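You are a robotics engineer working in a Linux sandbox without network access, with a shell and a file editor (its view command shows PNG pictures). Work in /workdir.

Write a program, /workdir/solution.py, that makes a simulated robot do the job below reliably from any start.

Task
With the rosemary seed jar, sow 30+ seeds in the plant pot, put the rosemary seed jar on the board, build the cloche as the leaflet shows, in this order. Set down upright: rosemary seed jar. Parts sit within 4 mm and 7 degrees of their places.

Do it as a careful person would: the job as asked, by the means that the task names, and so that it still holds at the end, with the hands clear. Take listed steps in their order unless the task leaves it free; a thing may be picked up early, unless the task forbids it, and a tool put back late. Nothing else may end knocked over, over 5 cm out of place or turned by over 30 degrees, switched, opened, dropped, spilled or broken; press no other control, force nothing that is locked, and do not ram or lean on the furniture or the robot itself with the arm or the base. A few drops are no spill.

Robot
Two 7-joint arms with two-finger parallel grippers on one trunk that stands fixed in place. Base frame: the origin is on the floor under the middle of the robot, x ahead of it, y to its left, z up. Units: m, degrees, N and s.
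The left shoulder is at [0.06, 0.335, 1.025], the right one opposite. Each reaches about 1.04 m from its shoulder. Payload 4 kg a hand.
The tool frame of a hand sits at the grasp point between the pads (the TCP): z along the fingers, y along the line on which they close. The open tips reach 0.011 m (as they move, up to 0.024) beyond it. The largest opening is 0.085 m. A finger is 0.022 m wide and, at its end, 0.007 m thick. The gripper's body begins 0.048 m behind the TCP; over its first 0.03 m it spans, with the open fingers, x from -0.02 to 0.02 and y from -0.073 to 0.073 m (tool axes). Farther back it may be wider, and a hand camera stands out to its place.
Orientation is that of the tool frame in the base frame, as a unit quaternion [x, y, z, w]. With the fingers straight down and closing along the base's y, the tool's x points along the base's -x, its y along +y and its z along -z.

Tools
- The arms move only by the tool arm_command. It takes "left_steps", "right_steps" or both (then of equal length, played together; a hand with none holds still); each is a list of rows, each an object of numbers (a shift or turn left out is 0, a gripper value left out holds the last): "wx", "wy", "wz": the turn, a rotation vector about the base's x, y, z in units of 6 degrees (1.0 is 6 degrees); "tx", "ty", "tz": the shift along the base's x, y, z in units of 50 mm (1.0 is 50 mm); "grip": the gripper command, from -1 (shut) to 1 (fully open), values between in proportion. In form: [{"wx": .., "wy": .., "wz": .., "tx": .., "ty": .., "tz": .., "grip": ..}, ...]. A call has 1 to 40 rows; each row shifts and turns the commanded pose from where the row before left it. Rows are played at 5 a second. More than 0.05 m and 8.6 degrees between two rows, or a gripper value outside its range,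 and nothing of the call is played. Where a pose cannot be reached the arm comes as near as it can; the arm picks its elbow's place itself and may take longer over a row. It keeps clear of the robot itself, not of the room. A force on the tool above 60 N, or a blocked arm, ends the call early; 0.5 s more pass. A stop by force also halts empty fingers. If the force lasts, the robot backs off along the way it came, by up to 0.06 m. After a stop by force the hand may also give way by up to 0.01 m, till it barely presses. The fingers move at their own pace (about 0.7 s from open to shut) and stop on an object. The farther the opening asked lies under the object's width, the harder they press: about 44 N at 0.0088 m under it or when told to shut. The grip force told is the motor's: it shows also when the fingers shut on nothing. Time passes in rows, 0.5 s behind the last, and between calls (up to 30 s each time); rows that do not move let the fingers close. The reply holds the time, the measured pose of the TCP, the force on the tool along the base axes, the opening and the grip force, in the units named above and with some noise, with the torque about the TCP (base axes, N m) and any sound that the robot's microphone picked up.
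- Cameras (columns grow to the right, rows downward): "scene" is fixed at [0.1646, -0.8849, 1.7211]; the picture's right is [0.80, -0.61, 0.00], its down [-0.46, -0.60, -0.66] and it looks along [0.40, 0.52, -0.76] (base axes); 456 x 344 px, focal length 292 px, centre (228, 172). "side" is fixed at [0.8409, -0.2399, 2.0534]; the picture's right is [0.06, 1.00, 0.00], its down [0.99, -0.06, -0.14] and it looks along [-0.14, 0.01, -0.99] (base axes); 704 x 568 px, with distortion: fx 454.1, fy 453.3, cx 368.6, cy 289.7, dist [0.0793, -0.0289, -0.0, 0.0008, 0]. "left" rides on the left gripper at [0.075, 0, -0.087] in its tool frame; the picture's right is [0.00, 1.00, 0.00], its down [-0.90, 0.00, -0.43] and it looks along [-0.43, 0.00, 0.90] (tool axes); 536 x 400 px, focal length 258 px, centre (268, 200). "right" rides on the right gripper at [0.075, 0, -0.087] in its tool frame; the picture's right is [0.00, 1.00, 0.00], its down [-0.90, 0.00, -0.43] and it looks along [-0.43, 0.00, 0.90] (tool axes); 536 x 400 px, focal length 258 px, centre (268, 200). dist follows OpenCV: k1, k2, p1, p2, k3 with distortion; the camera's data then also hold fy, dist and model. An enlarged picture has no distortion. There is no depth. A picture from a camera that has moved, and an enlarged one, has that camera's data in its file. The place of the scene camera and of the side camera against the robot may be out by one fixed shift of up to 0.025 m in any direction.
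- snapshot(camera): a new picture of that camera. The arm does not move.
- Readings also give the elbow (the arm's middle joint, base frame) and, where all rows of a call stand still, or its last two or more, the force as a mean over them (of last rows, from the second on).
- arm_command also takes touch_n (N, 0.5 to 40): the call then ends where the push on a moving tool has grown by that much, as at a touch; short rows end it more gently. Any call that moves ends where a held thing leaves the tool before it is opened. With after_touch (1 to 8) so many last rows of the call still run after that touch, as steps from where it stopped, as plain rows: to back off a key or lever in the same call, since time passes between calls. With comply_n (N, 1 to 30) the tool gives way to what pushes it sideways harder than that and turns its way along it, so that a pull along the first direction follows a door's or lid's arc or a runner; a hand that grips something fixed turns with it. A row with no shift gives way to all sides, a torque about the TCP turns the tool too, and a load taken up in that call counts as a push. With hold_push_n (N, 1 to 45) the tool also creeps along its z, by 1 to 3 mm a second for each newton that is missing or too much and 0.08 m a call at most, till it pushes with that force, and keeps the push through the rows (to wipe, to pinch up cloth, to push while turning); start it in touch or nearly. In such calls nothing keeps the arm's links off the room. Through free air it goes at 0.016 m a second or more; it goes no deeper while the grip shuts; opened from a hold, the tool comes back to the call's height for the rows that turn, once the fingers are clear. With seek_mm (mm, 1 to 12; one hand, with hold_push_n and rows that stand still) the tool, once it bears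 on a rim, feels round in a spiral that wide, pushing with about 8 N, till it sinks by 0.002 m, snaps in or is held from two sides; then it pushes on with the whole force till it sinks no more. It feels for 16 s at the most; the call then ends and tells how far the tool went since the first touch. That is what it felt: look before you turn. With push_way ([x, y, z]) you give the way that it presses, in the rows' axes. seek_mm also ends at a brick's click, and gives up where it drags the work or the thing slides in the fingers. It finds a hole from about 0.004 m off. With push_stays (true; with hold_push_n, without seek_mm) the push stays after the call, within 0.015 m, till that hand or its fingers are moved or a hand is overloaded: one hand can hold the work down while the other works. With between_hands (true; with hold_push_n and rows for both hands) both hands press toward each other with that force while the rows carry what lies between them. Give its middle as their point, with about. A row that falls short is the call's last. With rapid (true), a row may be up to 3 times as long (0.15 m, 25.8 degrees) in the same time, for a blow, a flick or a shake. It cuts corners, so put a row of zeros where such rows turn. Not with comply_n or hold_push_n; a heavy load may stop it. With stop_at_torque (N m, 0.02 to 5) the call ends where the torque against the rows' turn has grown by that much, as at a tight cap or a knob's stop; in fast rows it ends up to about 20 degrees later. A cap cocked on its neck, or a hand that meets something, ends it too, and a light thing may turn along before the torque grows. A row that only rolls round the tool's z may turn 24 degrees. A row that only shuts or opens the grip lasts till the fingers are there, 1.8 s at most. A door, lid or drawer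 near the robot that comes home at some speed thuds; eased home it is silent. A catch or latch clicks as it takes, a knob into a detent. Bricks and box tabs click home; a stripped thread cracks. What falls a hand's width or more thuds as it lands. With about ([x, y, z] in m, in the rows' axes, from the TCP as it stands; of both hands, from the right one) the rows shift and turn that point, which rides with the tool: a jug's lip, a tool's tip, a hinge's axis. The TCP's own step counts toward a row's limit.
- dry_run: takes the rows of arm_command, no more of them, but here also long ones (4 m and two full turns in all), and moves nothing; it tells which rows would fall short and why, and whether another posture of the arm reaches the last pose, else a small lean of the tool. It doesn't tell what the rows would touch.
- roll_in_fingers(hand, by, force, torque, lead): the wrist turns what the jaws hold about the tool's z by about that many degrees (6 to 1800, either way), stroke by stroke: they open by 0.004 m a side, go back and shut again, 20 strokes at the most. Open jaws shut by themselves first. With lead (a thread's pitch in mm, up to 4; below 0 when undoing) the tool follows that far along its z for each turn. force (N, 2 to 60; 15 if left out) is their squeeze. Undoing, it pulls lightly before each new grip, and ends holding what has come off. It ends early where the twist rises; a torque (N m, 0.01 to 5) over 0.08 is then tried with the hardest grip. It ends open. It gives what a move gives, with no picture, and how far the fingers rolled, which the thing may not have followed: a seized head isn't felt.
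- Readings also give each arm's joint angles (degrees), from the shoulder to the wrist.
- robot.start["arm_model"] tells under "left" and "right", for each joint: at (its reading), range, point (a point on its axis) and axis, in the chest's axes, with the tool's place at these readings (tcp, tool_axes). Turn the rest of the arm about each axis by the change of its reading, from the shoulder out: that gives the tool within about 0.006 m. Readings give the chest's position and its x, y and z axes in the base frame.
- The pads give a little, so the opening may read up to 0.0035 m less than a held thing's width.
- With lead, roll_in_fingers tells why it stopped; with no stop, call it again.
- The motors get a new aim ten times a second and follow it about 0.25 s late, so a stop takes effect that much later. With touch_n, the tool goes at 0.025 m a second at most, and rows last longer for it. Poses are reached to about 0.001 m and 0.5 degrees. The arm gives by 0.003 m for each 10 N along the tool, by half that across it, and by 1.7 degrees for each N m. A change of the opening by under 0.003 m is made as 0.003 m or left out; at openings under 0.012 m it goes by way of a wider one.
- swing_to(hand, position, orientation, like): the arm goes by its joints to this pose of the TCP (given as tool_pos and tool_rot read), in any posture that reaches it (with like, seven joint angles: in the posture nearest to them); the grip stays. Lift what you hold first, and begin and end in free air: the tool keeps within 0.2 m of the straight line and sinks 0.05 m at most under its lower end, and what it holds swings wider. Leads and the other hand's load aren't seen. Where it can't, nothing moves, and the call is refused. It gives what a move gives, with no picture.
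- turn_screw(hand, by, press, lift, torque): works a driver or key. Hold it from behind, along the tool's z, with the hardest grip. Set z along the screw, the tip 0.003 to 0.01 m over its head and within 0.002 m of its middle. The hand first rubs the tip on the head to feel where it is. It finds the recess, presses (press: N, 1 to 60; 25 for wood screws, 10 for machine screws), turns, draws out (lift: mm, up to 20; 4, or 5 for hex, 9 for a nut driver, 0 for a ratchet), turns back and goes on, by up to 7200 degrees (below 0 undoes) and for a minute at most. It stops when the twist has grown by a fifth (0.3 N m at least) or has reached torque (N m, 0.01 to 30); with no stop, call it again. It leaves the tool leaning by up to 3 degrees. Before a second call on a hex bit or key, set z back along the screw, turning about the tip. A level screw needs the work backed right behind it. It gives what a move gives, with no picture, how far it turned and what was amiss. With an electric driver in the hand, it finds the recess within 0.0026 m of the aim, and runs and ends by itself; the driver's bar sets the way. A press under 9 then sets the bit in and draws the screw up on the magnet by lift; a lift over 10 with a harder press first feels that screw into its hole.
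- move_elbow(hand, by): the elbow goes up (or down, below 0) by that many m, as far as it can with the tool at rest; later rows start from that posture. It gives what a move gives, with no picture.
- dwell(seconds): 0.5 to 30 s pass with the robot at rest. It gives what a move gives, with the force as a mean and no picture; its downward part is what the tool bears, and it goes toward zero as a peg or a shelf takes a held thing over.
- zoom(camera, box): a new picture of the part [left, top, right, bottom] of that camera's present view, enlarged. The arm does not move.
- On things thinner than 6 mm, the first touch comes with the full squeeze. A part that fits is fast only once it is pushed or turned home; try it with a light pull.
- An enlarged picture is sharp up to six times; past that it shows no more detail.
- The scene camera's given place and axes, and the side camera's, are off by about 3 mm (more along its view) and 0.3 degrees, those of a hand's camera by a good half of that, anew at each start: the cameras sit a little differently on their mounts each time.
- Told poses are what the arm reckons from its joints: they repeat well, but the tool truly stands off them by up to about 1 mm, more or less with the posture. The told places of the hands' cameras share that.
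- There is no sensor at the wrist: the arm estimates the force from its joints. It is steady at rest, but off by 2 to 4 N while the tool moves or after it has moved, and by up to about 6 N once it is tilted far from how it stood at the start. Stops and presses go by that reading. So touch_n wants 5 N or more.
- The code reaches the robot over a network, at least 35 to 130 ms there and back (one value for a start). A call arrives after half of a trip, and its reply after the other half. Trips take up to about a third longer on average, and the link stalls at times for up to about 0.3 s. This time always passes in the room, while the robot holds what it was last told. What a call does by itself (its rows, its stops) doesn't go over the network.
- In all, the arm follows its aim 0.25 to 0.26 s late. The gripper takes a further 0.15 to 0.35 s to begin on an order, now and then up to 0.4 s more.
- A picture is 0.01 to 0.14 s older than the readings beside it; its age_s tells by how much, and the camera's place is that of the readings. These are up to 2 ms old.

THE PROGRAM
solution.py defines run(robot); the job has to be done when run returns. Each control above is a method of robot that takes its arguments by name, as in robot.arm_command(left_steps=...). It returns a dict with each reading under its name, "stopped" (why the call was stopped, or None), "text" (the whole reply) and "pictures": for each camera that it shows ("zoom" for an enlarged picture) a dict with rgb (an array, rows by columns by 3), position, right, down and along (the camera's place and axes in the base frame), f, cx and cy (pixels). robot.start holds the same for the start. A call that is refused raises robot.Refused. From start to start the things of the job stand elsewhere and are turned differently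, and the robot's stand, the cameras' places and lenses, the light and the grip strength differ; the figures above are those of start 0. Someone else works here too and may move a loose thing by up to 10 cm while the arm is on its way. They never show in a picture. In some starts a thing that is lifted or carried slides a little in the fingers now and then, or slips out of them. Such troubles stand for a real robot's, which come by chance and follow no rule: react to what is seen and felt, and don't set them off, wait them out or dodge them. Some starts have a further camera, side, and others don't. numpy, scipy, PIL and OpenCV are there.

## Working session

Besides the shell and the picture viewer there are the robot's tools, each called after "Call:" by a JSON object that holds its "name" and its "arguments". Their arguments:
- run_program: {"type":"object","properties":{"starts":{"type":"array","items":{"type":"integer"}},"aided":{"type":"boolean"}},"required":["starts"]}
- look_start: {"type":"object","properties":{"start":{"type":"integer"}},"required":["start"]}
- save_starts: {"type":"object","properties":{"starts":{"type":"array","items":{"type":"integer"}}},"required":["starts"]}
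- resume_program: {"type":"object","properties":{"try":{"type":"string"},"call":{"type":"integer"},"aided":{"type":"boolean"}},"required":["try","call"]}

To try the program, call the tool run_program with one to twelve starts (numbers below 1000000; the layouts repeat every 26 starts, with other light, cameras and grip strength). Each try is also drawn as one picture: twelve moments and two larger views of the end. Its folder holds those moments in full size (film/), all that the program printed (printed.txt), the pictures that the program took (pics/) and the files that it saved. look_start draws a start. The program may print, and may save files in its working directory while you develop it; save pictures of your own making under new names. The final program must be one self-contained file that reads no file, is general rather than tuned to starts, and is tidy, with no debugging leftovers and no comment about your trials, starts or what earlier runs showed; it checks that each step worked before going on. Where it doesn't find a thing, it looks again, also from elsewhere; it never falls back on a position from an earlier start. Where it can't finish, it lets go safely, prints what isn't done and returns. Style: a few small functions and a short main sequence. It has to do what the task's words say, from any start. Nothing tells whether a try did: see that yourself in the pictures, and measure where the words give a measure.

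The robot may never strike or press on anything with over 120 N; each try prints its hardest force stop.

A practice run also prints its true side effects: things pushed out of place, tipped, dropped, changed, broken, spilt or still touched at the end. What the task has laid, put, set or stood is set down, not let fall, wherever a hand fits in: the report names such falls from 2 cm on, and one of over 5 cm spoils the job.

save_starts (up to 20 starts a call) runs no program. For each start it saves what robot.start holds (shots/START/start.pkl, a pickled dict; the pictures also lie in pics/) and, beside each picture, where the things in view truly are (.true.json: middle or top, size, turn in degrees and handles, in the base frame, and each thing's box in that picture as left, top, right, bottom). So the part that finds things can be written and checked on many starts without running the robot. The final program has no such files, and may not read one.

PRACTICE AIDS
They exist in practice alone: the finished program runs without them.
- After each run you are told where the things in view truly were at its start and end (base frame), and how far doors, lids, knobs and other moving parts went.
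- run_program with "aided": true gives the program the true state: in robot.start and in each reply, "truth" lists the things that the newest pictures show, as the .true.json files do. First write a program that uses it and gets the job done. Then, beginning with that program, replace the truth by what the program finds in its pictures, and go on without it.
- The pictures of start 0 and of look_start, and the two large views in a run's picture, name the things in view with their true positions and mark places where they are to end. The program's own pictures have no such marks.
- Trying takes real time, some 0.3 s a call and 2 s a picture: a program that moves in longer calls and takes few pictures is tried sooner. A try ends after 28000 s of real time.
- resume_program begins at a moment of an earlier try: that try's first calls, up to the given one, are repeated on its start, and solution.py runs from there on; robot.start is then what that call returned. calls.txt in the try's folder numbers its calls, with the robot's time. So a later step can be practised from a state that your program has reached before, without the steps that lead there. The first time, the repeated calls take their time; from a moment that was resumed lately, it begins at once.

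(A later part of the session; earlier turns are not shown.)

```bash
cd /workdir; cat src/e_steps.py
```

```text
# ---------------------------------------------------------------- finding the things

LOOKOUTS = [(0.45, 0.0), (0.60, 0.0), (0.36, 0.0), (0.50, 0.22), (0.50, -0.22)]
FIRST_HEIGHTS = {'thermometer': BOARD + HOLDER_FLOOR, 'jar': MAT, 'pot': MAT}

# How far from its guess a thing is looked for: level, in height (from near only) and in yaw.
REACHES = {'board': (0.1, 0, 10), 'holder': (0.016, 0.004, 8), 'dish': (0.012, 0, 0), 'thermometer': (0.016, 0, 0),
           'stake': (0.008, 0, 4)}


def locate(bench, arm, name, guess=None, look=None):
    """Looks for a thing near a guess, or near where it was last seen, and notes where it is."""
    guess = bench.at[name] if guess is None else guess
    level, up, yaw = REACHES.get(name, (0.012, 0.005, 0))
    near = np.linalg.norm(guess - arm.camera.eye) < 0.36
    pose = arm.camera.measure(look or name, guess, ways(level, up * near, yaw), bench.yaw.get(name, 0))
    if pose is None:
        return False
    bench.at[name] = pose[:3]
    if not LOOKS[name].round:
        bench.yaw[name] = pose[5]
    if name == 'holder':
        bench.at['stake'] = pose[:3] - ROD_OFFSET * heading(pose[5] + 90) + HOLDER_FLOOR * Z
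        bench.at['thermometer'][2], bench.at['dish'][2] = bench.at['stake'][2], pose[2]
    return True


def search(bench, arm, view, name):
    """Tries the likeliest places of a wide picture in enlarged ones."""
    height = bench.at[name][2] if name in bench.at else FIRST_HEIGHTS.get(name, BOARD)
    grid = np.array([(x, y, height, 0, 0, 0) for x in np.arange(0.42, 1.12, 0.004)
                     for y in np.arange(-0.55, 0.65, 0.004)])
    scores = np.concatenate([match(view, LOOKS[name], part, 2) for part in np.array_split(grid, 10)]) @ LOOKS[name].weights
    for _ in range(4):
        best = grid[np.argmax(scores), :3]
        if locate(bench, arm, name, best):
            return True
        scores[np.linalg.norm(grid[:, :3] - best, axis=1) < 0.03] = -np.inf
    return False


def find(bench, arm, view, name):
    """The dish's sockets tell how it and the board are turned; the thermometer leads to the holder."""
    if name == 'board':
        if 'dish' not in bench.yaw:
            return False
        bench.yaw.setdefault('board', bench.yaw['dish'])
        return locate(bench, arm, 'board', at_height(bench.at['dish'], BOARD))
    if name == 'stake':
        if 'board' not in bench.yaw or not search(bench, arm, view, 'thermometer'):
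            return False
        across = heading(bench.yaw.setdefault('holder', bench.yaw['board']) + 90)
        return locate(bench, arm, 'holder', bench.at['thermometer'] - ROD_OFFSET * across - HOLDER_FLOOR * Z)
    if not search(bench, arm, view, name):
        return False
    if name == 'dish':
        pose = arm.camera.measure('sockets', bench.at['dish'], ways(0.002, 0, 180))
        if pose is not None:
            bench.yaw['dish'] = pose[5]
    return name != 'dish' or name in bench.yaw


def lookouts(bench, places=LOOKOUTS):
    """Brings an arm to one place above the table after another."""
    for x, y in places:
        yield begin(bench, [pose_plan(bench, (x, y, 1.28), attitude(0, 36, 180))])[0]


def survey(bench, names):
    for arm in lookouts(bench):
        view = arm.camera.whole()
        names = [name for name in names if not find(bench, arm, view, name)]
        if not names:
            return
    raise Trouble('not found standing: ' + ', '.join(names))


def count_seeds(bench, arm):
    """The number of seeds that show on the soil, by the area of their colour."""
    if not locate(bench, arm, 'pot'):
        return 0
    view, _ = arm.camera.close_up(LOOKS['pot'], np.r_[bench.at['pot'], 0, 0, 0][None])
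    pitch = 0.0003
    grid = np.array(list(itertools.product(np.arange(-0.04, 0.04, pitch), repeat=2)))
    soil = bench.at['pot'] + np.insert(grid[np.linalg.norm(grid, axis=1) < 0.038], 2, 0.078, axis=1)
    redness, grey = (view.sample(layer, view.local(soil)) for layer in ('redness', 'grey'))
    return (redness - np.median(redness) > 10 + 0.3 * np.median(grey)).sum() * pitch ** 2 / SEED_AREA


# ---------------------------------------------------------------- taking and carrying

PLAY = {'jar': ways(0.007, 0.010, tilt=10, pivot=0.06), 'pot': ways(0.007, 0.008, tilt=8, pivot=0.082),
        'stake': ways(0.001, 0, tilt=7, pivot=0.114), 'thermometer': ways(0.001, 0.005, tilt=10, pivot=0.114),
        'dome': ways(0.005, 0.008, tilt=7, pivot=0.18), 'plug': ways(0.006, 0.007)}


def inspect(arm):
    """Measures how the held thing lies in the fingers."""
    name = arm.load.name
    for _ in range(2 * (arm.read('width') > GRIPS[name].empty)):
        pose = arm.camera.measure('held ' + name, arm.foot, PLAY[name], bearing(arm.rot.apply(Y)),
                                  arm.rot.apply(arm.load.axis), gain=0.15 * (name in RODS))
        if pose is not None:
            return arm.hold(name, pose[:3], turns(pose).apply(Z))
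    raise Setback(f'the {name} is not in the fingers')


def carry(arm, poses, **speed):
    """Moves with a load; where the robot stops for a slip, goes on only if the load is still there."""
    for pose in poses:
        for _ in range(4):
            stopped = arm.follow([pose], **speed)
            if not stopped:
                break
            arm.wait(0.7)
            inspect(arm)
        if stopped:
            raise Setback(stopped)


def close_in(bench, arm, name, path):
    """Goes to the grasp in short moves, and looks before each that the thing is still there."""
    grip, rot = GRIPS[name], path[0][1]
    landmark = 'holder' if name == 'stake' else name
    arm.grip(grip.opening)
    if grip.roll and not locate(bench, arm, landmark):
        raise Setback(f'the {name} was moved')
    for share in (1, 0.65, 0.3, 0):
        stopped = arm.move(tcp_for(name, bench.at[name], rot) - share * grip.standoff * rot.apply(Z), rot,
                           step=0.03 if share == 1 else 0.012)
        if stopped or not locate(bench, arm, landmark):
            arm.shift((share - 1) * grip.standoff * rot.apply(Z), step=0.012)
            raise Setback(stopped or f'the {name} was moved')
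    arm.move(tcp_for(name, bench.at[name], rot), step=0.004)


def fetch(bench, name):
    """Takes a thing and lifts it a little; gives the arm and the lean of its hand."""
    arm, path = begin(bench, plans_for(bench, name))
    close_in(bench, arm, name, path)
    arm.grip(GRIPS[name].squeeze)
    arm.wait(0.8)
    arm.hold(name, bench.at[name], Z)
    carry(arm, [(arm.aim[0] + (0.04 if name in RODS else 0.018) * Z, arm.aim[1])], step=0.008)
    inspect(arm)
    return arm, np.degrees(np.arccos(-path[0][1].apply(Z)[2]))


def pose_for(arm, foot, rot=None, axis=Z):
    """The pose of the TCP, turned as little as can be from rot, that has the load's foot and axis as given."""
    rot = arm.aim[1] if rot is None else rot
    rot = Rot.align_vectors([axis], [rot.apply(arm.load.axis)])[0] * rot
    return foot - rot.apply(arm.load.foot), rot


def cross_over(bench, arm, foot, rot, axis=Z):
    """Carries the load upright to a place, high enough for all that stands between."""
    height = max(foot[2], arm.foot[2], bench.height_over(arm.load.name, arm.foot, foot))
    carry(arm, [pose_for(arm, at_height(arm.foot, height))], step=0.015, turn=3)
    carry(arm, [pose_for(arm, at_height(foot, height), rot, axis), pose_for(arm, foot, rot, axis)], step=0.018, turn=3)
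    inspect(arm)


def bring_over(bench, arm, lean, aside=0.0, axis=Z):
    """Carries the load to above its seat; gives the seat."""
    name = arm.load.name
    _, _, path = best_way(arm, [place_leg(bench, name, lean)], swing=False)
    above, seat = (pos - tcp_for(name, 0 * Z, rot) for pos, rot in path[:2])
    cross_over(bench, arm, above + aside, path[0][1], axis)
    return seat


def line_up(arm, foot, axis=Z):
    """Sets the load's foot and axis, and takes up what the arm falls short."""
    carry(arm, [pose_for(arm, foot, axis=axis)], step=0.008, turn=2)
    for _ in range(3):
        if apart(arm.foot, foot) > 0.0003:
            arm.shift(foot - arm.foot)


def lower(arm, height, step=0.002, touch=6):
    """Straight down till the load's foot is at that height; tells whether it met something before."""
    return bool(arm.shift((height - arm.foot[2]) * Z, step=step, touch_n=touch))


def release(bench, arm):
    name, foot = arm.load.name, arm.foot
    arm.grip(GRIPS[name].opening)
    arm.load, bench.at[name] = None, foot
    away = arm.rot.apply(-Z) if GRIPS[name].roll else Z
    arm.shift((0.08 if GRIPS[name].roll else 0.04) * away, step=0.012)


def let_go(bench):
    """Puts what a hand holds back where it was taken, and lifts the hands."""
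    for arm in bench.arms:
        if arm.load:
            name, home = arm.load.name, bench.at[arm.load.name]
            try:
                inspect(arm)
                cross_over(bench, arm, home + 0.04 * Z, None)
                line_up(arm, home + 0.035 * Z)
                lower(arm, home[2] - 0.003)
            except Setback as setback:
                print(setback)
            release(bench, arm)
            bench.at[name] = home
        rise(arm)


# ---------------------------------------------------------------- the steps

def pour(bench, arm, lean):
    """Empties the jar over the pot's middle, after a last look at the pot with the jar on its side."""
    _, _, path = best_way(arm, [pour_leg(bench), place_leg(bench, 'jar', lean)], swing=False)
    cross_over(bench, arm, at_height(bench.at['pot'], JAR_ALOFT), path[0][1])
    carry(arm, path[1:6])
    planned = bench.at['pot']
    if not locate(bench, arm, 'pot'):
        carry(arm, path[4::-1])
        raise Setback('the pot is not where it was')
    path = [(pos + bench.at['pot'] - planned, rot) for pos, rot in path]
    carry(arm, path[6:9])
    carry(arm, path[9:12], turn=3)
    arm.wait(1.0)
    carry(arm, path[12:], turn=8)
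    inspect(arm)


def watch(bench, arm, name):
    """Asks the parked hand's camera whether a thing that the load hides has been moved."""
    before, watcher = bench.at[name], bench.other(arm)
    seen = locate(bench, watcher, name) or search(bench, watcher, watcher.camera.whole(), name)
    if seen and apart(bench.at[name], before) > 0.01:
        raise Setback(f'the {name} was moved')
    bench.at[name] = before


def settle(arm, height, step=0.002):
    """Sets the load down, and sees that it stands upright and as low as its seat."""
    lower(arm, height - 0.005, step)
    inspect(arm)
    if arm.foot[2] > height + 0.005 or arm.rot.apply(arm.load.axis)[2] < np.cos(np.radians(5)):
        raise Setback(f'the {arm.load.name} caught on something')


def set_jar(bench, arm, lean):
    pour(bench, arm, lean)
    spot = bring_over(bench, arm, lean)
    line_up(arm, spot + 0.012 * Z)
    inspect(arm)
    line_up(arm, spot + 0.008 * Z)
    settle(arm, spot[2])
    release(bench, arm)


def set_pot(bench, arm, lean):
    seat = bring_over(bench, arm, lean)
    line_up(arm, seat + 0.018 * Z)
    watch(bench, arm, 'dish')
    inspect(arm)
    line_up(arm, seat + 0.014 * Z)
    settle(arm, seat[2], step=0.0015)
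    release(bench, arm)


def sight_socket(bench, arm):
    """The middle of the top of the socket that the held rod is for."""
    name = arm.load.name
    expected = bench.seat(name) + (SOCKET_TOP - DISH_FLOOR) * Z
    pose = arm.camera.measure(name + ' socket', expected, ways(0.005, 0, 3 * (name == 'stake')), bench.yaw['dish'])
    if pose is None:
        raise Setback(f'the socket for the {name} is not where it was')
    return pose[:3]


def set_rod(bench, arm, lean):
    """The rod passes the pot's rim a little to the outside; where it misses, the touch tells its tip's height."""
    name = arm.load.name
    out = bench.outward(name)
    axis = Z + 0.04 * out * (name == 'thermometer')
    seat = bring_over(bench, arm, lean, 0.004 * out, axis)
    line_up(arm, seat + 0.04 * Z + 0.003 * out, axis)
    for _ in range(5):
        inspect(arm)
        socket = sight_socket(bench, arm)
        line_up(arm, socket + 0.004 * Z, axis)
        if not lower(arm, socket[2] - 0.015) or arm.foot[2] < socket[2] - 0.008:
            return release(bench, arm)
        arm.hold(name, at_height(arm.foot, socket[2]), arm.rot.apply(arm.load.axis))
        arm.shift(0.016 * Z, step=0.004)
    raise Setback(f'the {name} does not go into its socket')


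def set_dome(bench, arm, lean):
    """The dome passes the rods' tops midway between them, as they may lean, and is centred below them."""
    out = bench.outward('thermometer')
    aside = out * (0.0025 + out @ ((bench.at['stake'] + bench.at['thermometer']) / 2 - bench.at['dish']))
    bring_over(bench, arm, lean)
    for _ in range(3):
        if not locate(bench, arm, 'dish', look='dish under glass'):
            raise Setback('the dish is not where it was')
        seat = bench.seat('dome')
        line_up(arm, seat + aside + 0.128 * Z)
        if not lower(arm, seat[2] + 0.03, step=0.005):
            inspect(arm)
            line_up(arm, seat + 0.024 * Z)
            lower(arm, seat[2] - 0.006, step=0.003)
            if arm.foot[2] < seat[2] + 0.004:
                return release(bench, arm)
        arm.shift((seat[2] + 0.13 - arm.foot[2]) * Z, step=0.01)
        inspect(arm)
    raise Setback('the dome does not go down')


def press(arm, top):
    """Pushes down on a place with the shut fingertips."""
    arm.grip(0)
    arm.move(top + 0.014 * Z - arm.aim[1].apply(FINGERTIP), step=0.012)
    arm.shift(-0.034 * Z, step=0.002, touch_n=38)
    arm.shift(0.06 * Z, step=0.012)
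    arm.grip(0.085)


def set_plug(bench, arm, lean):
    """The plug is started in its hole from the grip, and then pushed home."""
    bring_over(bench, arm, lean)
    for _ in range(3):
        if not locate(bench, arm, 'dome', look='held dome'):
            raise Setback('the dome is not where it was')
        seat = bench.seat('plug')
        line_up(arm, seat + 0.016 * Z)
        lower(arm, seat[2] - 0.006, touch=14)
        inspect(arm)
        if arm.foot[2] < seat[2] + 0.009:
            release(bench, arm)
            return press(arm, seat + 0.025 * Z)
        arm.shift(0.025 * Z, step=0.004)
        inspect(arm)
    raise Setback('the plug does not go in')


SETTERS = {'jar': set_jar, 'pot': set_pot, 'stake': set_rod, 'thermometer': set_rod, 'dome': set_dome, 'plug': set_plug}


def sits(bench, arm, name):
    """Whether the thing is seen standing in its place."""
    seat = at_height(bench.at[name], bench.at['board'][2]) if name == 'jar' else bench.seat(name)
    bench.yaw['stake'] = bench.yaw['dish']
    if not locate(bench, arm, name, seat):
        return False
    return apart(bench.at[name], seat) < (0.014 if name in RODS else 0.006) and abs(bench.at[name][2] - seat[2]) < 0.004


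def put(bench, name):
    """Takes a thing to its place; after a setback, looks around and starts over."""
    for _ in range(4):
        try:
            arm, lean = fetch(bench, name)
            SETTERS[name](bench, arm, lean)
            if sits(bench, arm, name) or any(sits(bench, arm, name) for arm in lookouts(bench, LOOKOUTS[:2])):
                return
            print(f'The {name} does not sit in its place.')
        except Setback as setback:
            print(f'Setback: {setback}.')
            let_go(bench)
        survey(bench, [SEATS[name][0], name] + ['pot'] * (name == 'jar'))
    raise Trouble(f'the {name} could not be put in its place')


def sow(bench):
    for _ in range(2):
        put(bench, 'jar')
        if any(count_seeds(bench, arm) >= SEEDS_WANTED for arm in lookouts(bench, LOOKOUTS[1::-1])):
            return
    raise Trouble('too few seeds show in the pot')


def run(robot):
    bench = Bench(robot)
    to_do = list(GRIPS)
    try:
        survey(bench, ['dish', 'board', 'stake', 'dome', 'plug', 'jar', 'pot'])
        while to_do:
            if to_do[0] == 'jar':
                sow(bench)
            else:
                put(bench, to_do[0])
            to_do.pop(0)
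        print('Done: the seeds are sown, the jar is on the board and the cloche is built.')
    except (Trouble, robot.Refused) as trouble:
        print(f'Stopped: {trouble}. Not done: {", ".join(to_do)}.')
    let_go(bench)
```

```bash
cd /workdir; cat src/y_dev.py; cat w/ed.py w/sum.sh w/show.py w/t9.py w/eye.py; ls runs
```

```text
# ======================= development hooks
import pickle, time, builtins, traceback
NAMES={'rosemary seed jar':'jar','plant pot':'pot','cloche dish':'dish','plant stake':'stake','stem thermometer':'thermometer','clear dome':'dome','vent plug':'plug','stake holder':'holder','cloche leaflet':'leaflet','cloche board':'board'}
D=dict(n=0,T={},last={},t=0,pic=None,score=0,calls=0,bench=None,rel=None)
def log(*a):
    with open('log.txt','a') as f: builtins.print(f"{D['t']:5.0f} c{D['calls']}",*a,file=f)
def print(*a): log('PRINT',*a); builtins.print(*a)
def mm(v): return '['+' '.join('%.1f'%(1000*x) for x in v)+']'
class Spy:
    def __init__(s,r): s.r=r; s.start=r.start; s.Refused=r.Refused
    def __getattr__(s,k):
        def call(**a):
            D['calls']+=1
            try: r=getattr(s.r,k)(**a)
            except s.r.Refused as e: log('REFUSED',k,e); raise
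            D['t']=r.get('t',D['t'])
            if k=='zoom':
                D['pic']=r['pictures']['zoom']; D['T']={NAMES[t['name']]:t for t in r.get('truth') or [] if t['name'] in NAMES and 'centre' in t}
                held=[a.load.name for a in D['bench'].arms if a.load] if D['bench'] else []
                for t in r.get('truth') or []:
                    if 'centre' not in t: continue
                    n=NAMES.get(t['name'],t['name']); o=D['last'].get(n)
                    if n not in held and o and np.linalg.norm(np.subtract(t['centre'],o['centre']))>0.0025: log('MOVED',n,mm(np.subtract(t['centre'],o['centre'])),'yaw',t['yaw']-o['yaw'],'tilt',t['tilt'])
                    D['last'][n]=None if n in held else t
            elif r['stopped'] or 'out of reach' in r['text'] or any(w in r['text'] for w in ('sound','heard','thud','click')):
                h='left' if 'left_steps' in a or a.get('hand')=='left' else 'right'
                extra=[l[:90] for l in r['text'].split('\n') if not l.startswith(('head pan','t:','left_','right_','chest','left joints','right joints','truth','stopped'))]
                log('stop:',str(r['stopped'])[:60],'F',r[h+'_wrist_force'],'w',r[h+'_width'],extra)
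            return r
        return call
_fit=fit
def fit(view,look,pose,reach,gain=0.0):
    p=_fit(view,look._replace(least=np.array([-9.0])),pose,reach,gain); s=match(view,look,p[None])[0]
    D['fit']=(p,s@look.weights,s,pose); return p if (s[:len(look.least)]>look.least).all() else None
def truth_for(name,pose):
    T=D['T']; ax=turns(pose).apply(Z); base=name.replace('held ','').replace(' under glass','')
    if name.endswith('socket') and 'dish' in T:
        d=T['dish']; return pose[:3]-np.r_[d['centre'][:2],d['foot_top_z'][0]+SOCKET_TOP]-SOCKET_RADIUS*heading(d['yaw'])*(1 if name[0]=='t' else -1),d
    if name=='sockets': base='dish'
    if name=='board' and 'board' not in T: base='dish'
    if base not in T: return None,None
    t=T[base]; h=(t['foot_top_z'][1]-t['foot_top_z'][0])/2
    return np.r_[(pose[:3]+h*ax-t['centre'])[:2],pose[2]-t['foot_top_z'][name=='board' and base=='board']],t
_measure=Camera.measure
def measure(self,name,foot,reach,yaw=0.0,axis=Z,gain=0.0):
    D['fit']=None; r=_measure(self,name,foot,reach,yaw,axis,gain); arm=self.arm
    if D['fit'] is None: log('  see',name,'out of view'); return r
    p,s,o,guess=D['fit']; e,t=truth_for(name,p); D['n']+=1; tag='%03d_%s'%(D['n'],name.replace(' ','-'))
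    held=bool(arm.load and arm.load.name==name.replace('held ',''))
    cv2.imwrite(tag+'.png',D['pic']['rgb'][:,:,::-1])
    pickle.dump(dict({k:v for k,v in D['pic'].items() if k!='rgb'},name=name,eye=self.eye,guess=guess,reach=reach,pose=p,score=s,outline=o[0],shares=o,truth=D['T'],err=e,held=held,tcp=arm.pos,quat=arm.rot.as_quat(),ok=r is not None,ctx=D.get('ctx'),load=arm.load and arm.load.name),open(tag+'.pkl','wb'))
    x=''
    if e is not None:
        x='err '+mm(e)
        if not LOOKS[name].round and 'pot' not in name: x+=' dyaw %.1f'%((p[5]-t['yaw']+90)%180-90)
        if held: x+=' tilt %.1f/%s'%(np.hypot(*p[3:5]),t['tilt'])
    log('  see' if r is not None else '  NOT',tag,' '.join('%.2f'%x for x in o[:2]),'d',mm(p[:3]-guess[:3]),x,'w %.1f'%(1000*arm.read('width')) if held else '')
    return r
Camera.measure=measure
_whole=Camera.whole
def whole(self):
    v=_whole(self); D['n']+=1; tag='%03d_whole'%D['n']; cv2.imwrite(tag+'.png',v.rgb[:,:,::-1].astype(np.uint8))
    pickle.dump(dict(name='whole',eye=v.eye,f=v.f,cx=v.centre[0]+0.5,cy=v.centre[1]+0.5,right=v.axes[0],down=v.axes[1],along=v.axes[2],truth=D['T']),open(tag+'.pkl','wb')); return v
Camera.whole=whole
def traced(f,show=None):
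    def g(*a,**k):
        old=D.get('ctx'); D['ctx']=f.__name__
        try: r=f(*a,**k)
        finally: D['ctx']=old
        if show: log(f.__name__,show(r,*a))
        return r
    return g
def desc(r):
    e=r.as_euler('ZYZ',degrees=True); return f'y{e[0]:.0f} l{180-e[1]:.0f}'
_best=best_way
def best_way(arm,legs,swing):
    r=_best(arm,legs,swing); D.setdefault('costs',[]).append(arm.hand[0]+'%.0f'%r[0]); return r
begin=traced(begin,lambda r,*a:(r[0].hand,desc(r[1][0][1]),D.pop('costs')))
bring_over=traced(bring_over,lambda r,b,arm,*a:(desc(arm.rot),D.pop('costs')))
lower=traced(lower,lambda r,arm,h,*a:(r,'foot %.4f aim %.4f'%(arm.foot[2],h),arm.read('wrist_force').tolist()))
count_seeds=traced(count_seeds,lambda r,*a:'%.0f'%r)
sits=traced(sits,lambda r,b,arm,n:(n,bool(r)))
search,close_in,inspect=traced(search),traced(close_in),traced(inspect)
watch=traced(watch)
_Bench=Bench
def Bench(robot):
    D['bench']=_Bench(robot); return D['bench']
_run=run
def run(robot):
    try: _run(Spy(robot))
    except Exception: print('EXC',traceback.format_exc()[-900:])
    L=D['last']
    if L.get('dish'):
        d=L['dish']; c=np.array(d['centre'])
        for n,u in(('pot',0),('stake',-1),('thermometer',1),('dome',0),('plug',0)):
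            if L.get(n): log('END',n,mm((L[n]['centre']-c-u*SOCKET_RADIUS*heading(d['yaw']))[:2]),'z %.0f'%(1000*(L[n]['foot_top_z'][0]-d['foot_top_z'][0]-SEATS[n][1]-DISH_FLOOR*(n=='plug'))),'tilt',L[n]['tilt'])
def sub(f,a,b,n=1):
    s=open(f).read(); assert s.count(a)>=1,(f,a); open(f,'w').write(s.replace(a,b) if n==0 else s.replace(a,b,n))
def between(f,a,b,new):
    s=open(f).read(); i=s.index(a); j=s.index(b,i) if b else len(s); open(f,'w').write(s[:i]+new+s[j:])
A,B,C,Dd,E,Yd=['/workdir/src/'+x for x in 'a_base.py b_arm.py c_eyes.py d_paths.py e_steps.py y_dev.py'.split()]
for d in /workdir/runs/$1_start*; do echo "== ${d##*_} seeds $(grep count_seeds $d/log.txt | awk '{print $4}' | tr '\n' ' ') $(grep END $d/log.txt | sed 's/.*END //; s/tilt /t/; s/thermometer/th/; s/z -\?0 //; s/\.0//g' | tr '\n' ';' | cut -c1-230)"; done
exec(open('/workdir/w/eye.py').read())
ims=[]; size=int(sys.argv[2])
for a in sys.argv[3:]:
    run,n=a.split('/'); r,s=run.split('s')
    for c in recs('*',f'{r}_start{s}',False):
        if c['tag'].split('/')[1].startswith(n):
            c['rgb']=cv2.imread('/workdir/runs/'+c['tag'].replace('_s','_start',1)+'.png')[:,:,::-1]
            v=view(c); im=cv2.resize((255*(v.rgb[:,:,::-1]/255)**0.8).astype(np.uint8),None,fx=size/v.rgb.shape[1],fy=size/v.rgb.shape[1],interpolation=cv2.INTER_AREA)
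            if c['name'] in LOOKS:
                for p in px(v,LOOKS[c['name']],c['pose'])*size/v.rgb.shape[1]: cv2.circle(im,(int(p[0]*4),int(p[1]*4)),4,(255,0,255),-1,cv2.LINE_AA,2)
            cv2.putText(im,c['tag'][4:],(3,14),0,0.45,(0,255,255),1); ims.append(im)
mont(ims,'/workdir/w/o.png',int(sys.argv[1]))
# replay with the present looks: stats per look and context
exec(open('/workdir/w/eye.py').read())
G={}
for pat in sys.argv[2:]:
  for c in recs(pat,sys.argv[1]):
    if c['name']=='whole' or c['err'] is None: continue
    name=c['name']; base=name.replace('held ','').replace(' under glass','')
    if c['held'] or (name=='dome' and c['load']=='plug'): name='held '+base
    v=view(c); look=LOOKS[name]; g=c['guess'].copy()
    u=px(v,look,g); ins=((u>0)&(u<v.rgb.shape[1::-1])).all(1); look=look._replace(outline=look.outline[ins])
    p=bfit(v,look,g,c['reach'],0.15*(c['held'] and base in RODS)); s=match(v,look,p[None])[0]
    t=c['truth'].get(base)
    if not t: continue
    h=(t['foot_top_z'][1]-t['foot_top_z'][0])/2; e=1000*np.r_[(p[:3]+h*turns(p).apply(Z)-t['centre'])[:2],p[2]-t['foot_top_z'][0]]
    good=np.hypot(*e[:2])<(9 if name in RODS else 7) and abs(e[2])<10; ok=(s[:len(look.least)]>look.least).all()
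    G.setdefault((name,c['ctx']),[]).append((good,ok,s[0],s[1] if len(s)>1 else 0,*e))
    if good!=ok: print('  ',c['tag'],'good' if good else 'bad',s[:2],e)
for k,a in sorted(G.items(),key=str):
    a=np.array(a); g=a[a[:,0]>0]; b=a[a[:,0]==0]
    s='%-19s %-11s %s'%(*k,LOOKS[k[0]].least)
    if len(g): s+=' n%3d min %.2f %.2f med %.2f %.2f xy %.1f/%.1f z %.1f..%.1f'%(len(g),*g[:,2:4].min(0),*np.median(g[:,2:4],0),np.median(np.hypot(g[:,4],g[:,5])),np.hypot(g[:,4],g[:,5]).max(),g[:,6].min(),g[:,6].max())
    if len(b): s+='  BAD n%d max %.2f %.2f'%(len(b),*b[:,2:4].max(0))
    print(s)
import sys,time,glob,pickle; sys.path[:0]=['/workdir/w','/workdir']
exec(open('/workdir/w/clean.py').read())
from mont import mont
np.set_printoptions(linewidth=200,suppress=True,precision=2)
def recs(pattern,runs='*',rgb=True):
    out=[]
    for f in sorted(glob.glob(f'/workdir/runs/{runs}/[0-9][0-9][0-9]_{pattern}.pkl')):
        c=pickle.load(open(f,'rb'))
        if 'eye' not in c: continue
        c['tag']=f.split('runs/')[-1][:-4].replace('start','s')
        if rgb: c['rgb']=cv2.imread(f[:-4]+'.png')[:,:,::-1]
        out.append(c)
    return out
def view(c): return View(c,c['eye'])
def foot(c,n):
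    t=c['truth'][n]; return np.r_[t['centre'][:2],t['foot_top_z'][0],0,0,t['yaw']]
def px(view,look,pose): return view.pixels(outline_at(view,look,*placing(view,look,np.array([pose],float)))[0])[0]
def over(view,look,pose,size=400,margin=1.15,gamma=0.7,label=None):
    u=px(view,look,pose); H,W=view.rgb.shape[:2]; v=np.clip(u,0,[W,H]); m=(v.min(0)+v.max(0))/2; r=max(12,(v.max(0)-v.min(0)).max()/2*margin); k=size/(2*r)
    M=np.array([[k,0,size/2-k*m[0]],[0,k,size/2-k*m[1]]])
    im=cv2.warpAffine((255*(view.rgb[:,:,::-1]/255)**gamma).astype(np.uint8),M,(size,size),flags=cv2.INTER_CUBIC)
    for p in (u-m)*k+size/2: cv2.circle(im,(int(p[0]*4),int(p[1]*4)),5,(255,0,255),-1,cv2.LINE_AA,2)
    if label: cv2.putText(im,label,(3,14),0,0.45,(0,255,255),1)
    return im
def sc(v,look,q):
    return float(match(v,look,np.array([q],float))[0,0])
def bfit(v,look,g,reach,gain=0.0): return fit(v,look._replace(least=np.array([-9.0])),g,reach,gain)
def tune(make,p0,items,reach,rounds=3,span=0.0015):
    p=np.array(p0,float)
    for r in range(rounds):
        if reach is not None:
            for it in items: it[1]=bfit(it[0],make(*p),it[2] if len(it)>2 else it[1],reach)
        for k in range(len(p)):
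            ds=np.linspace(-span,span,31)
            s=[np.mean([sc(it[0],make(*(p+d*np.eye(len(p))[k])),it[1]) for it in items]) for d in ds]
            p[k]+=ds[np.argmax(s)]
        print((p*1000).round(2),round(max(s),3))
    return p
003_start1
004_start1
005_start1
006_start1
007_start1
008_start1
009_start1
010_start1
011_start1
012_start1
012_start21
013_start1
014_start1
014_start4
015_start1
016_start1
018_start0
018_start2
019_start0
019_start21
020_start26
020_start27
020_start28
020_start29
020_start30
020_start31
020_start32
020_start33
020_start34
020_start35
020_start36
020_start37
021_start38
021_start39
021_start40
021_start41
021_start42
021_start43
021_start44
021_start45
021_start46
021_start47
021_start48
021_start49
```

```bash
cd /workdir; sed -n 1,200p runs/021_start38/log.txt | cut -c1-170 | head -150
```

```text
   23 c3 begin ('right', 'y0 l36', ['l0', 'r0', 'l1'])
   23 c8   see 002_dish 0.78 0.86 d [2.0 -1.7 0.0] err [3.0 -0.7 0.0] 
   23 c9   see 003_sockets 0.76 d [-0.0 -0.2 0.0] err [3.0 -0.9 0.0] dyaw -0.3 
   23 c10   see 004_board 0.72 d [0.3 -0.7 0.0] err [3.3 -1.4 0.0] dyaw -0.3 
   23 c11   see 005_thermometer 0.74 0.70 d [-0.5 -1.6 0.0] err [5.5 -3.6 1.0] 
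   23 c12   see 006_holder 0.64 d [-4.0 5.8 0.0]  
   23 c13   see 007_dome 0.56 1.00 d [1.7 1.1 0.0] err [1.7 -0.9 0.0] 
   23 c14   see 008_plug 0.55 1.00 d [0.4 1.7 0.0] err [3.4 -1.3 0.0] 
   23 c15   NOT 009_jar 0.24 0.32 d [5.2 4.9 0.0] err [-22.8 -358.1 3.0] 
   23 c16   see 010_jar 0.69 0.56 d [1.3 -0.3 0.0] err [1.3 -3.3 3.0] 
   23 c17   see 011_pot 0.60 1.00 d [1.3 -1.8 0.0] err [3.3 -0.8 0.0] 
   59 c19 begin ('left', 'y-48 l70', ['l4', 'r23', 'r4'])
   60 c21   see 012_jar 0.68 1.00 d [-1.0 2.9 0.0] err [0.2 -0.4 3.0] 
   63 c23   see 013_jar 0.70 0.98 d [0.7 -1.1 -3.4] err [0.9 -1.6 -0.4] 
   64 c25   see 014_jar 0.71 0.99 d [-0.1 0.3 0.6] err [0.9 -1.2 0.2] 
   66 c27   see 015_jar 0.73 0.96 d [-0.1 0.3 0.1] err [0.7 -0.9 0.4] 
   68 c29   see 016_jar 0.67 0.94 d [0.0 0.3 -0.1] err [0.7 -0.6 0.2] 
   73 c34   see 017_held-jar 0.63 0.95 d [-0.6 -1.6 0.0] err [0.3 -1.8 0.2] tilt 0.8/0 w 38.4
   86 c38   see 018_held-jar 0.61 0.92 d [-0.8 1.5 -0.4] err [0.7 -1.9 0.7] tilt 2.2/1 w 38.4
   93 c44   see 019_pot 0.86 0.67 d [-3.4 -0.6 0.5] err [-0.1 -1.4 0.5] 
  115 c61   see 020_held-jar 0.62 0.92 d [0.8 -1.2 0.3] err [0.1 -1.7 0.7] tilt 0.7/0 w 38.4
  120 c65   see 021_held-jar 0.62 0.92 d [1.4 0.3 -0.5] err [1.4 -1.3 -0.5] tilt 1.0/1 w 38.4
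  120 c65 bring_over ('y-24 l69', ['l287', 'l6'])
  129 c70   see 022_held-jar 0.58 0.96 d [0.6 0.1 -0.1] err [1.1 -1.5 -0.2] tilt 0.1/2 w 38.4
  135 c75 stop: stopped in row 7 (left hand): the force on the tool changed  F [3.9, 0.3, 2.6] w 0.0384 []
  135 c75 lower (True, 'foot 0.8080 aim 0.8030', [3.9, 0.3, 2.6])
  135 c76   see 023_held-jar 0.56 0.96 d [-3.0 0.2 1.1] err [0.0 -1.0 1.1] tilt 2.4/2 w 38.4
  139 c79   see 024_jar 0.72 0.97 d [0.7 -0.1 0.1] err [0.9 -1.1 0.1] 
  139 c79 sits ('jar', True)
  155 c82 begin ('right', 'y0 l36', ['l0', 'r0', 'l1'])
  155 c83   see 025_pot 0.62 1.00 d [3.1 -0.0 0.0] err [3.0 -1.4 0.5] 
  155 c84 count_seeds 155
  161 c85 begin ('right', 'y-24 l70', ['l17', 'r15'])
  161 c87   see 026_pot 0.59 1.00 d [-1.1 -0.7 0.0] err [1.8 -2.1 0.5] 
  164 c89   see 027_pot 0.86 1.00 d [-1.8 1.3 0.9] err [0.0 -0.8 1.4] 
  166 c91   see 028_pot 0.87 1.00 d [0.4 -0.0 -0.1] err [0.4 -0.9 1.3] 
  168 c93   see 029_pot 0.87 1.00 d [0.0 0.2 -0.4] err [0.4 -0.6 1.0] 
  170 c95   see 030_pot 0.79 1.00 d [-0.0 0.0 0.1] err [0.4 -0.6 1.0] 
  175 c100   see 031_held-pot 0.80 1.00 d [0.6 0.0 -0.0] err [0.0 -0.6 1.0] tilt 0.1/0 w 77.2
  181 c104   see 032_held-pot 0.70 1.00 d [0.4 -0.5 0.0] err [0.5 -0.4 0.5] tilt 0.3/0 w 77.2
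  181 c104 bring_over ('y-24 l70', ['r8'])
  185 c109   NOT 033_dish 0.29 0.19 d [-3.5 0.1 0.0] err [-0.5 -0.6 0.0] 
  185 c114   NOT 035_dish 0.34 0.02 d [2.8 0.6 0.0] err [475.8 477.6 0.0] 
  185 c115   NOT 036_dish 0.31 0.00 d [5.2 -1.8 0.0] err [-17.8 215.2 0.0] 
  185 c116   NOT 037_dish 0.26 0.00 d [-7.3 1.2 0.0] err [1.7 218.2 0.0] 
  185 c117   NOT 038_dish 0.21 0.00 d [3.8 2.4 0.0] err [244.8 591.4 0.0] 
  185 c118   see 039_held-pot 0.71 1.00 d [0.0 0.4 -0.0] err [0.6 -0.6 1.3] tilt 0.4/1 w 77.2
  194 c121 lower (False, 'foot 0.8309 aim 0.8300', [2.3, 1.9, 4.6])
  194 c122   see 040_held-pot 0.75 1.00 d [-1.1 0.2 5.8] err [0.0 -0.9 1.7] tilt 0.8/0 w 77.2
  198 c125   see 041_pot 0.85 1.00 d [-0.7 -0.4 1.6] err [0.3 -0.1 1.6] 
  198 c125 sits ('pot', True)
  217 c128 begin ('left', 'y-1 l50', ['linf', 'r82', 'linf', 'r47', 'l15', 'r26', 'r1'])
  221 c131   see 042_holder 0.43 d [-3.6 1.0 1.2] err [0.0 0.1 1.2] dyaw -0.7 
  222 c133   see 043_holder 0.41 d [-1.0 -0.0 0.0] err [-1.0 0.1 1.2] dyaw -0.8 
  224 c135   see 044_holder 0.37 d [-3.7 -14.4 3.1] err [-4.6 -14.3 4.3] dyaw -0.6 
  225 c137   see 045_holder 0.45 d [5.5 -10.8 3.8] err [0.9 -25.1 8.1] dyaw 2.8 
  231 c142 MOVED thermometer [1.0 -12.0 0.0] yaw -6.0 tilt 7
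  231 c142 MOVED holder [1.0 -17.0 0.0] yaw -8.0 tilt 0
  231 c142   see 046_held-stake 0.80 1.00 d [-8.9 -0.1 0.0] err [-2.7 -0.2 8.0] dyaw 0.6 tilt 4.4/0 w 3.2
  237 c146   see 047_held-stake 0.86 0.87 d [-0.9 0.7 0.0] err [-3.3 0.5 8.3] dyaw 0.4 tilt 0.6/4 w 3.2
  237 c146 bring_over ('y-1 l54', ['l0'])
  242 c151   see 048_held-stake 0.75 1.00 d [0.8 -0.0 0.0] err [-3.4 -0.2 7.9] dyaw -0.5 tilt 0.2/4 w 3.2
  242 c152   NOT 049_stake-socket 0.21 d [-3.3 -4.0 0.0] err [-0.7 -4.7 8.1] dyaw -0.9 
  242 c152 PRINT Setback: the socket for the stake is not where it was.
  242 c153   see 050_held-stake 0.75 1.00 d [0.0 0.0 0.0] err [-3.4 -0.2 7.9] dyaw -0.5 tilt 0.2/4 w 3.2
  250 c157   see 051_held-stake 0.68 1.00 d [0.0 0.0 0.0] err [-2.4 -0.3 8.5] dyaw -0.5 tilt 0.3/4 w 3.2
  255 c162 stop: stopped in row 9 (left hand): the force on the tool changed  F [1.7, 1.1, 2.4] w 0.0032 []
  255 c162 lower (True, 'foot 0.8458 aim 0.8171', [1.7, 1.1, 2.4])
  276 c167 begin ('right', 'y0 l36', ['l0', 'r0', 'l1'])
  276 c172   see 053_dish 0.45 0.75 d [1.7 7.2 0.0] err [-1.3 8.2 8.1] 
  276 c173   NOT 054_sockets 0.16 d [-0.7 1.1 0.0] err [-2.0 9.3 8.1] dyaw -1.6 
  276 c174   see 055_thermometer 0.76 1.00 d [0.3 -1.3 0.0] err [4.3 -3.3 9.1] 
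  276 c175   NOT 056_holder 0.32 d [-4.5 3.7 0.0]  
  282 c176 begin ('right', 'y0 l36', ['l0', 'r0'])
  282 c181   NOT 058_thermometer 0.26 1.00 d [-0.9 0.3 0.0] err [359.1 -201.7 9.1] 
  282 c182   NOT 059_thermometer 0.34 0.00 d [-0.9 -1.8 0.0] err [-76.9 160.2 9.1] 
  282 c183   NOT 060_thermometer 0.29 0.00 d [1.1 2.8 0.0] err [-70.9 292.8 9.1] 
  282 c184   NOT 061_thermometer 0.19 0.00 d [0.1 -1.2 0.0] err [248.1 676.8 9.1] 
  301 c186 begin ('left', 'y0 l36', ['l0', 'r0', 'r0'])
  301 c191   see 063_thermometer 0.71 1.00 d [7.0 -9.9 0.0] err [-1.0 -3.9 9.1] 
  301 c192   NOT 064_holder 0.33 d [-4.4 3.5 0.0]  
  305 c193 begin ('left', 'y0 l36', ['l0', 'rinf'])
  305 c198   see 066_thermometer 0.62 1.00 d [1.3 0.2 0.0] err [1.3 2.2 9.1] 
  305 c199   NOT 067_holder 0.32 d [-6.7 2.3 0.0]  
  322 c201 begin ('right', 'y0 l36', ['linf', 'r0', 'l1'])
  322 c206   see 069_thermometer 0.74 1.00 d [1.1 -1.1 0.0] err [5.1 -7.1 9.1] 
  322 c207   see 070_holder 0.36 d [-4.6 4.7 0.0]  
  338 c209 begin ('left', 'y-6 l50', ['linf', 'r73', 'linf', 'r60', 'l48', 'r49', 'r0'])
  340 c212   NOT 071_holder 0.34 d [-3.6 -3.5 2.1] err [0.1 -1.5 10.3] dyaw 0.2 
  342 c213 PRINT Setback: the stake was moved.
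  359 c216 begin ('right', 'y0 l36', ['l0', 'r0', 'l1'])
  359 c221   see 073_dish 0.45 0.75 d [-2.3 7.6 0.0] err [-1.3 8.6 8.1] 
  359 c222   NOT 074_sockets 0.15 d [-0.8 1.2 0.0] err [-2.0 9.7 8.1] dyaw -1.3 
  359 c223   see 075_thermometer 0.76 1.00 d [0.4 -0.8 0.0] err [4.4 -2.8 9.1] 
  359 c224   see 076_holder 0.59 d [-4.5 6.8 0.0]  
  379 c226 begin ('left', 'y-9 l50', ['linf', 'r74', 'l59', 'r54', 'l42', 'r43', 'r0'])
  381 c229   see 077_holder 0.51 d [-7.2 -1.8 -3.9] err [-4.4 0.6 4.2] dyaw 0.1 
  383 c231   see 078_holder 0.47 d [4.1 -0.2 -3.0] err [-0.3 0.4 1.3] dyaw -0.3 
  385 c233   NOT 079_holder 0.34 d [0.2 -0.1 -0.6] err [-0.0 0.3 0.6] dyaw -0.0 
  387 c234 PRINT Setback: the stake was moved.
  404 c237 begin ('right', 'y0 l36', ['l0', 'r0', 'l1'])
  404 c242   see 081_dish 0.77 0.51 d [1.9 -1.7 0.0] err [2.9 -0.7 1.3] 
  404 c243   see 082_sockets 0.55 d [-0.1 -0.1 0.0] err [2.8 -0.8 1.3] dyaw -0.3 
  404 c244   see 083_thermometer 0.77 1.00 d [1.1 -0.3 0.0] err [5.1 -6.3 2.3] 
  404 c245   see 084_holder 0.71 d [-4.7 10.3 0.0]  
  424 c247 begin ('left', 'y-9 l50', ['linf', 'r96', 'l85', 'r69', 'l55', 'r56', 'r0'])
  426 c250   see 085_holder 0.46 d [-3.5 0.7 -0.3] err [-0.5 0.4 1.0] dyaw -0.3 
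  428 c252   see 086_holder 0.39 d [0.1 -0.2 0.1] err [-0.4 0.2 1.1] dyaw -0.1 
  430 c254   see 087_holder 0.38 d [0.8 -0.0 -0.8] err [0.4 0.2 0.3] dyaw -0.3 
  431 c256   NOT 088_holder 0.30 d [0.9 0.1 -0.9] err [1.2 0.2 -0.6] dyaw 0.2 
  433 c257 PRINT Setback: the stake was moved.
  451 c260 begin ('right', 'y0 l36', ['l0', 'r0', 'l1'])
  451 c265   see 090_dish 0.77 0.50 d [2.0 -1.8 0.0] err [3.0 -0.8 0.3] 
  451 c266   see 091_sockets 0.51 d [-0.0 -0.2 0.0] err [3.0 -1.0 0.3] dyaw -0.3 
  451 c267   see 092_thermometer 0.76 1.00 d [1.2 -0.7 0.0] err [5.2 -6.7 1.3] 
  451 c268   see 093_holder 0.71 d [-4.6 10.3 0.0]  
  451 c268 PRINT Stopped: the stake could not be put in its place. Not done: stake, thermometer, dome, plug.
  451 c268 END pot [2.0 -1.0] z -0 tilt 0
  451 c268 END stake [2.0 -139.5] z -7 tilt 108
  451 c268 END thermometer [-48.0 -307.5] z -4 tilt 7
  451 c268 END dome [5.0 195.0] z -7 tilt 0
  451 c268 END plug [-54.0 -148.0] z -181 tilt 0
```

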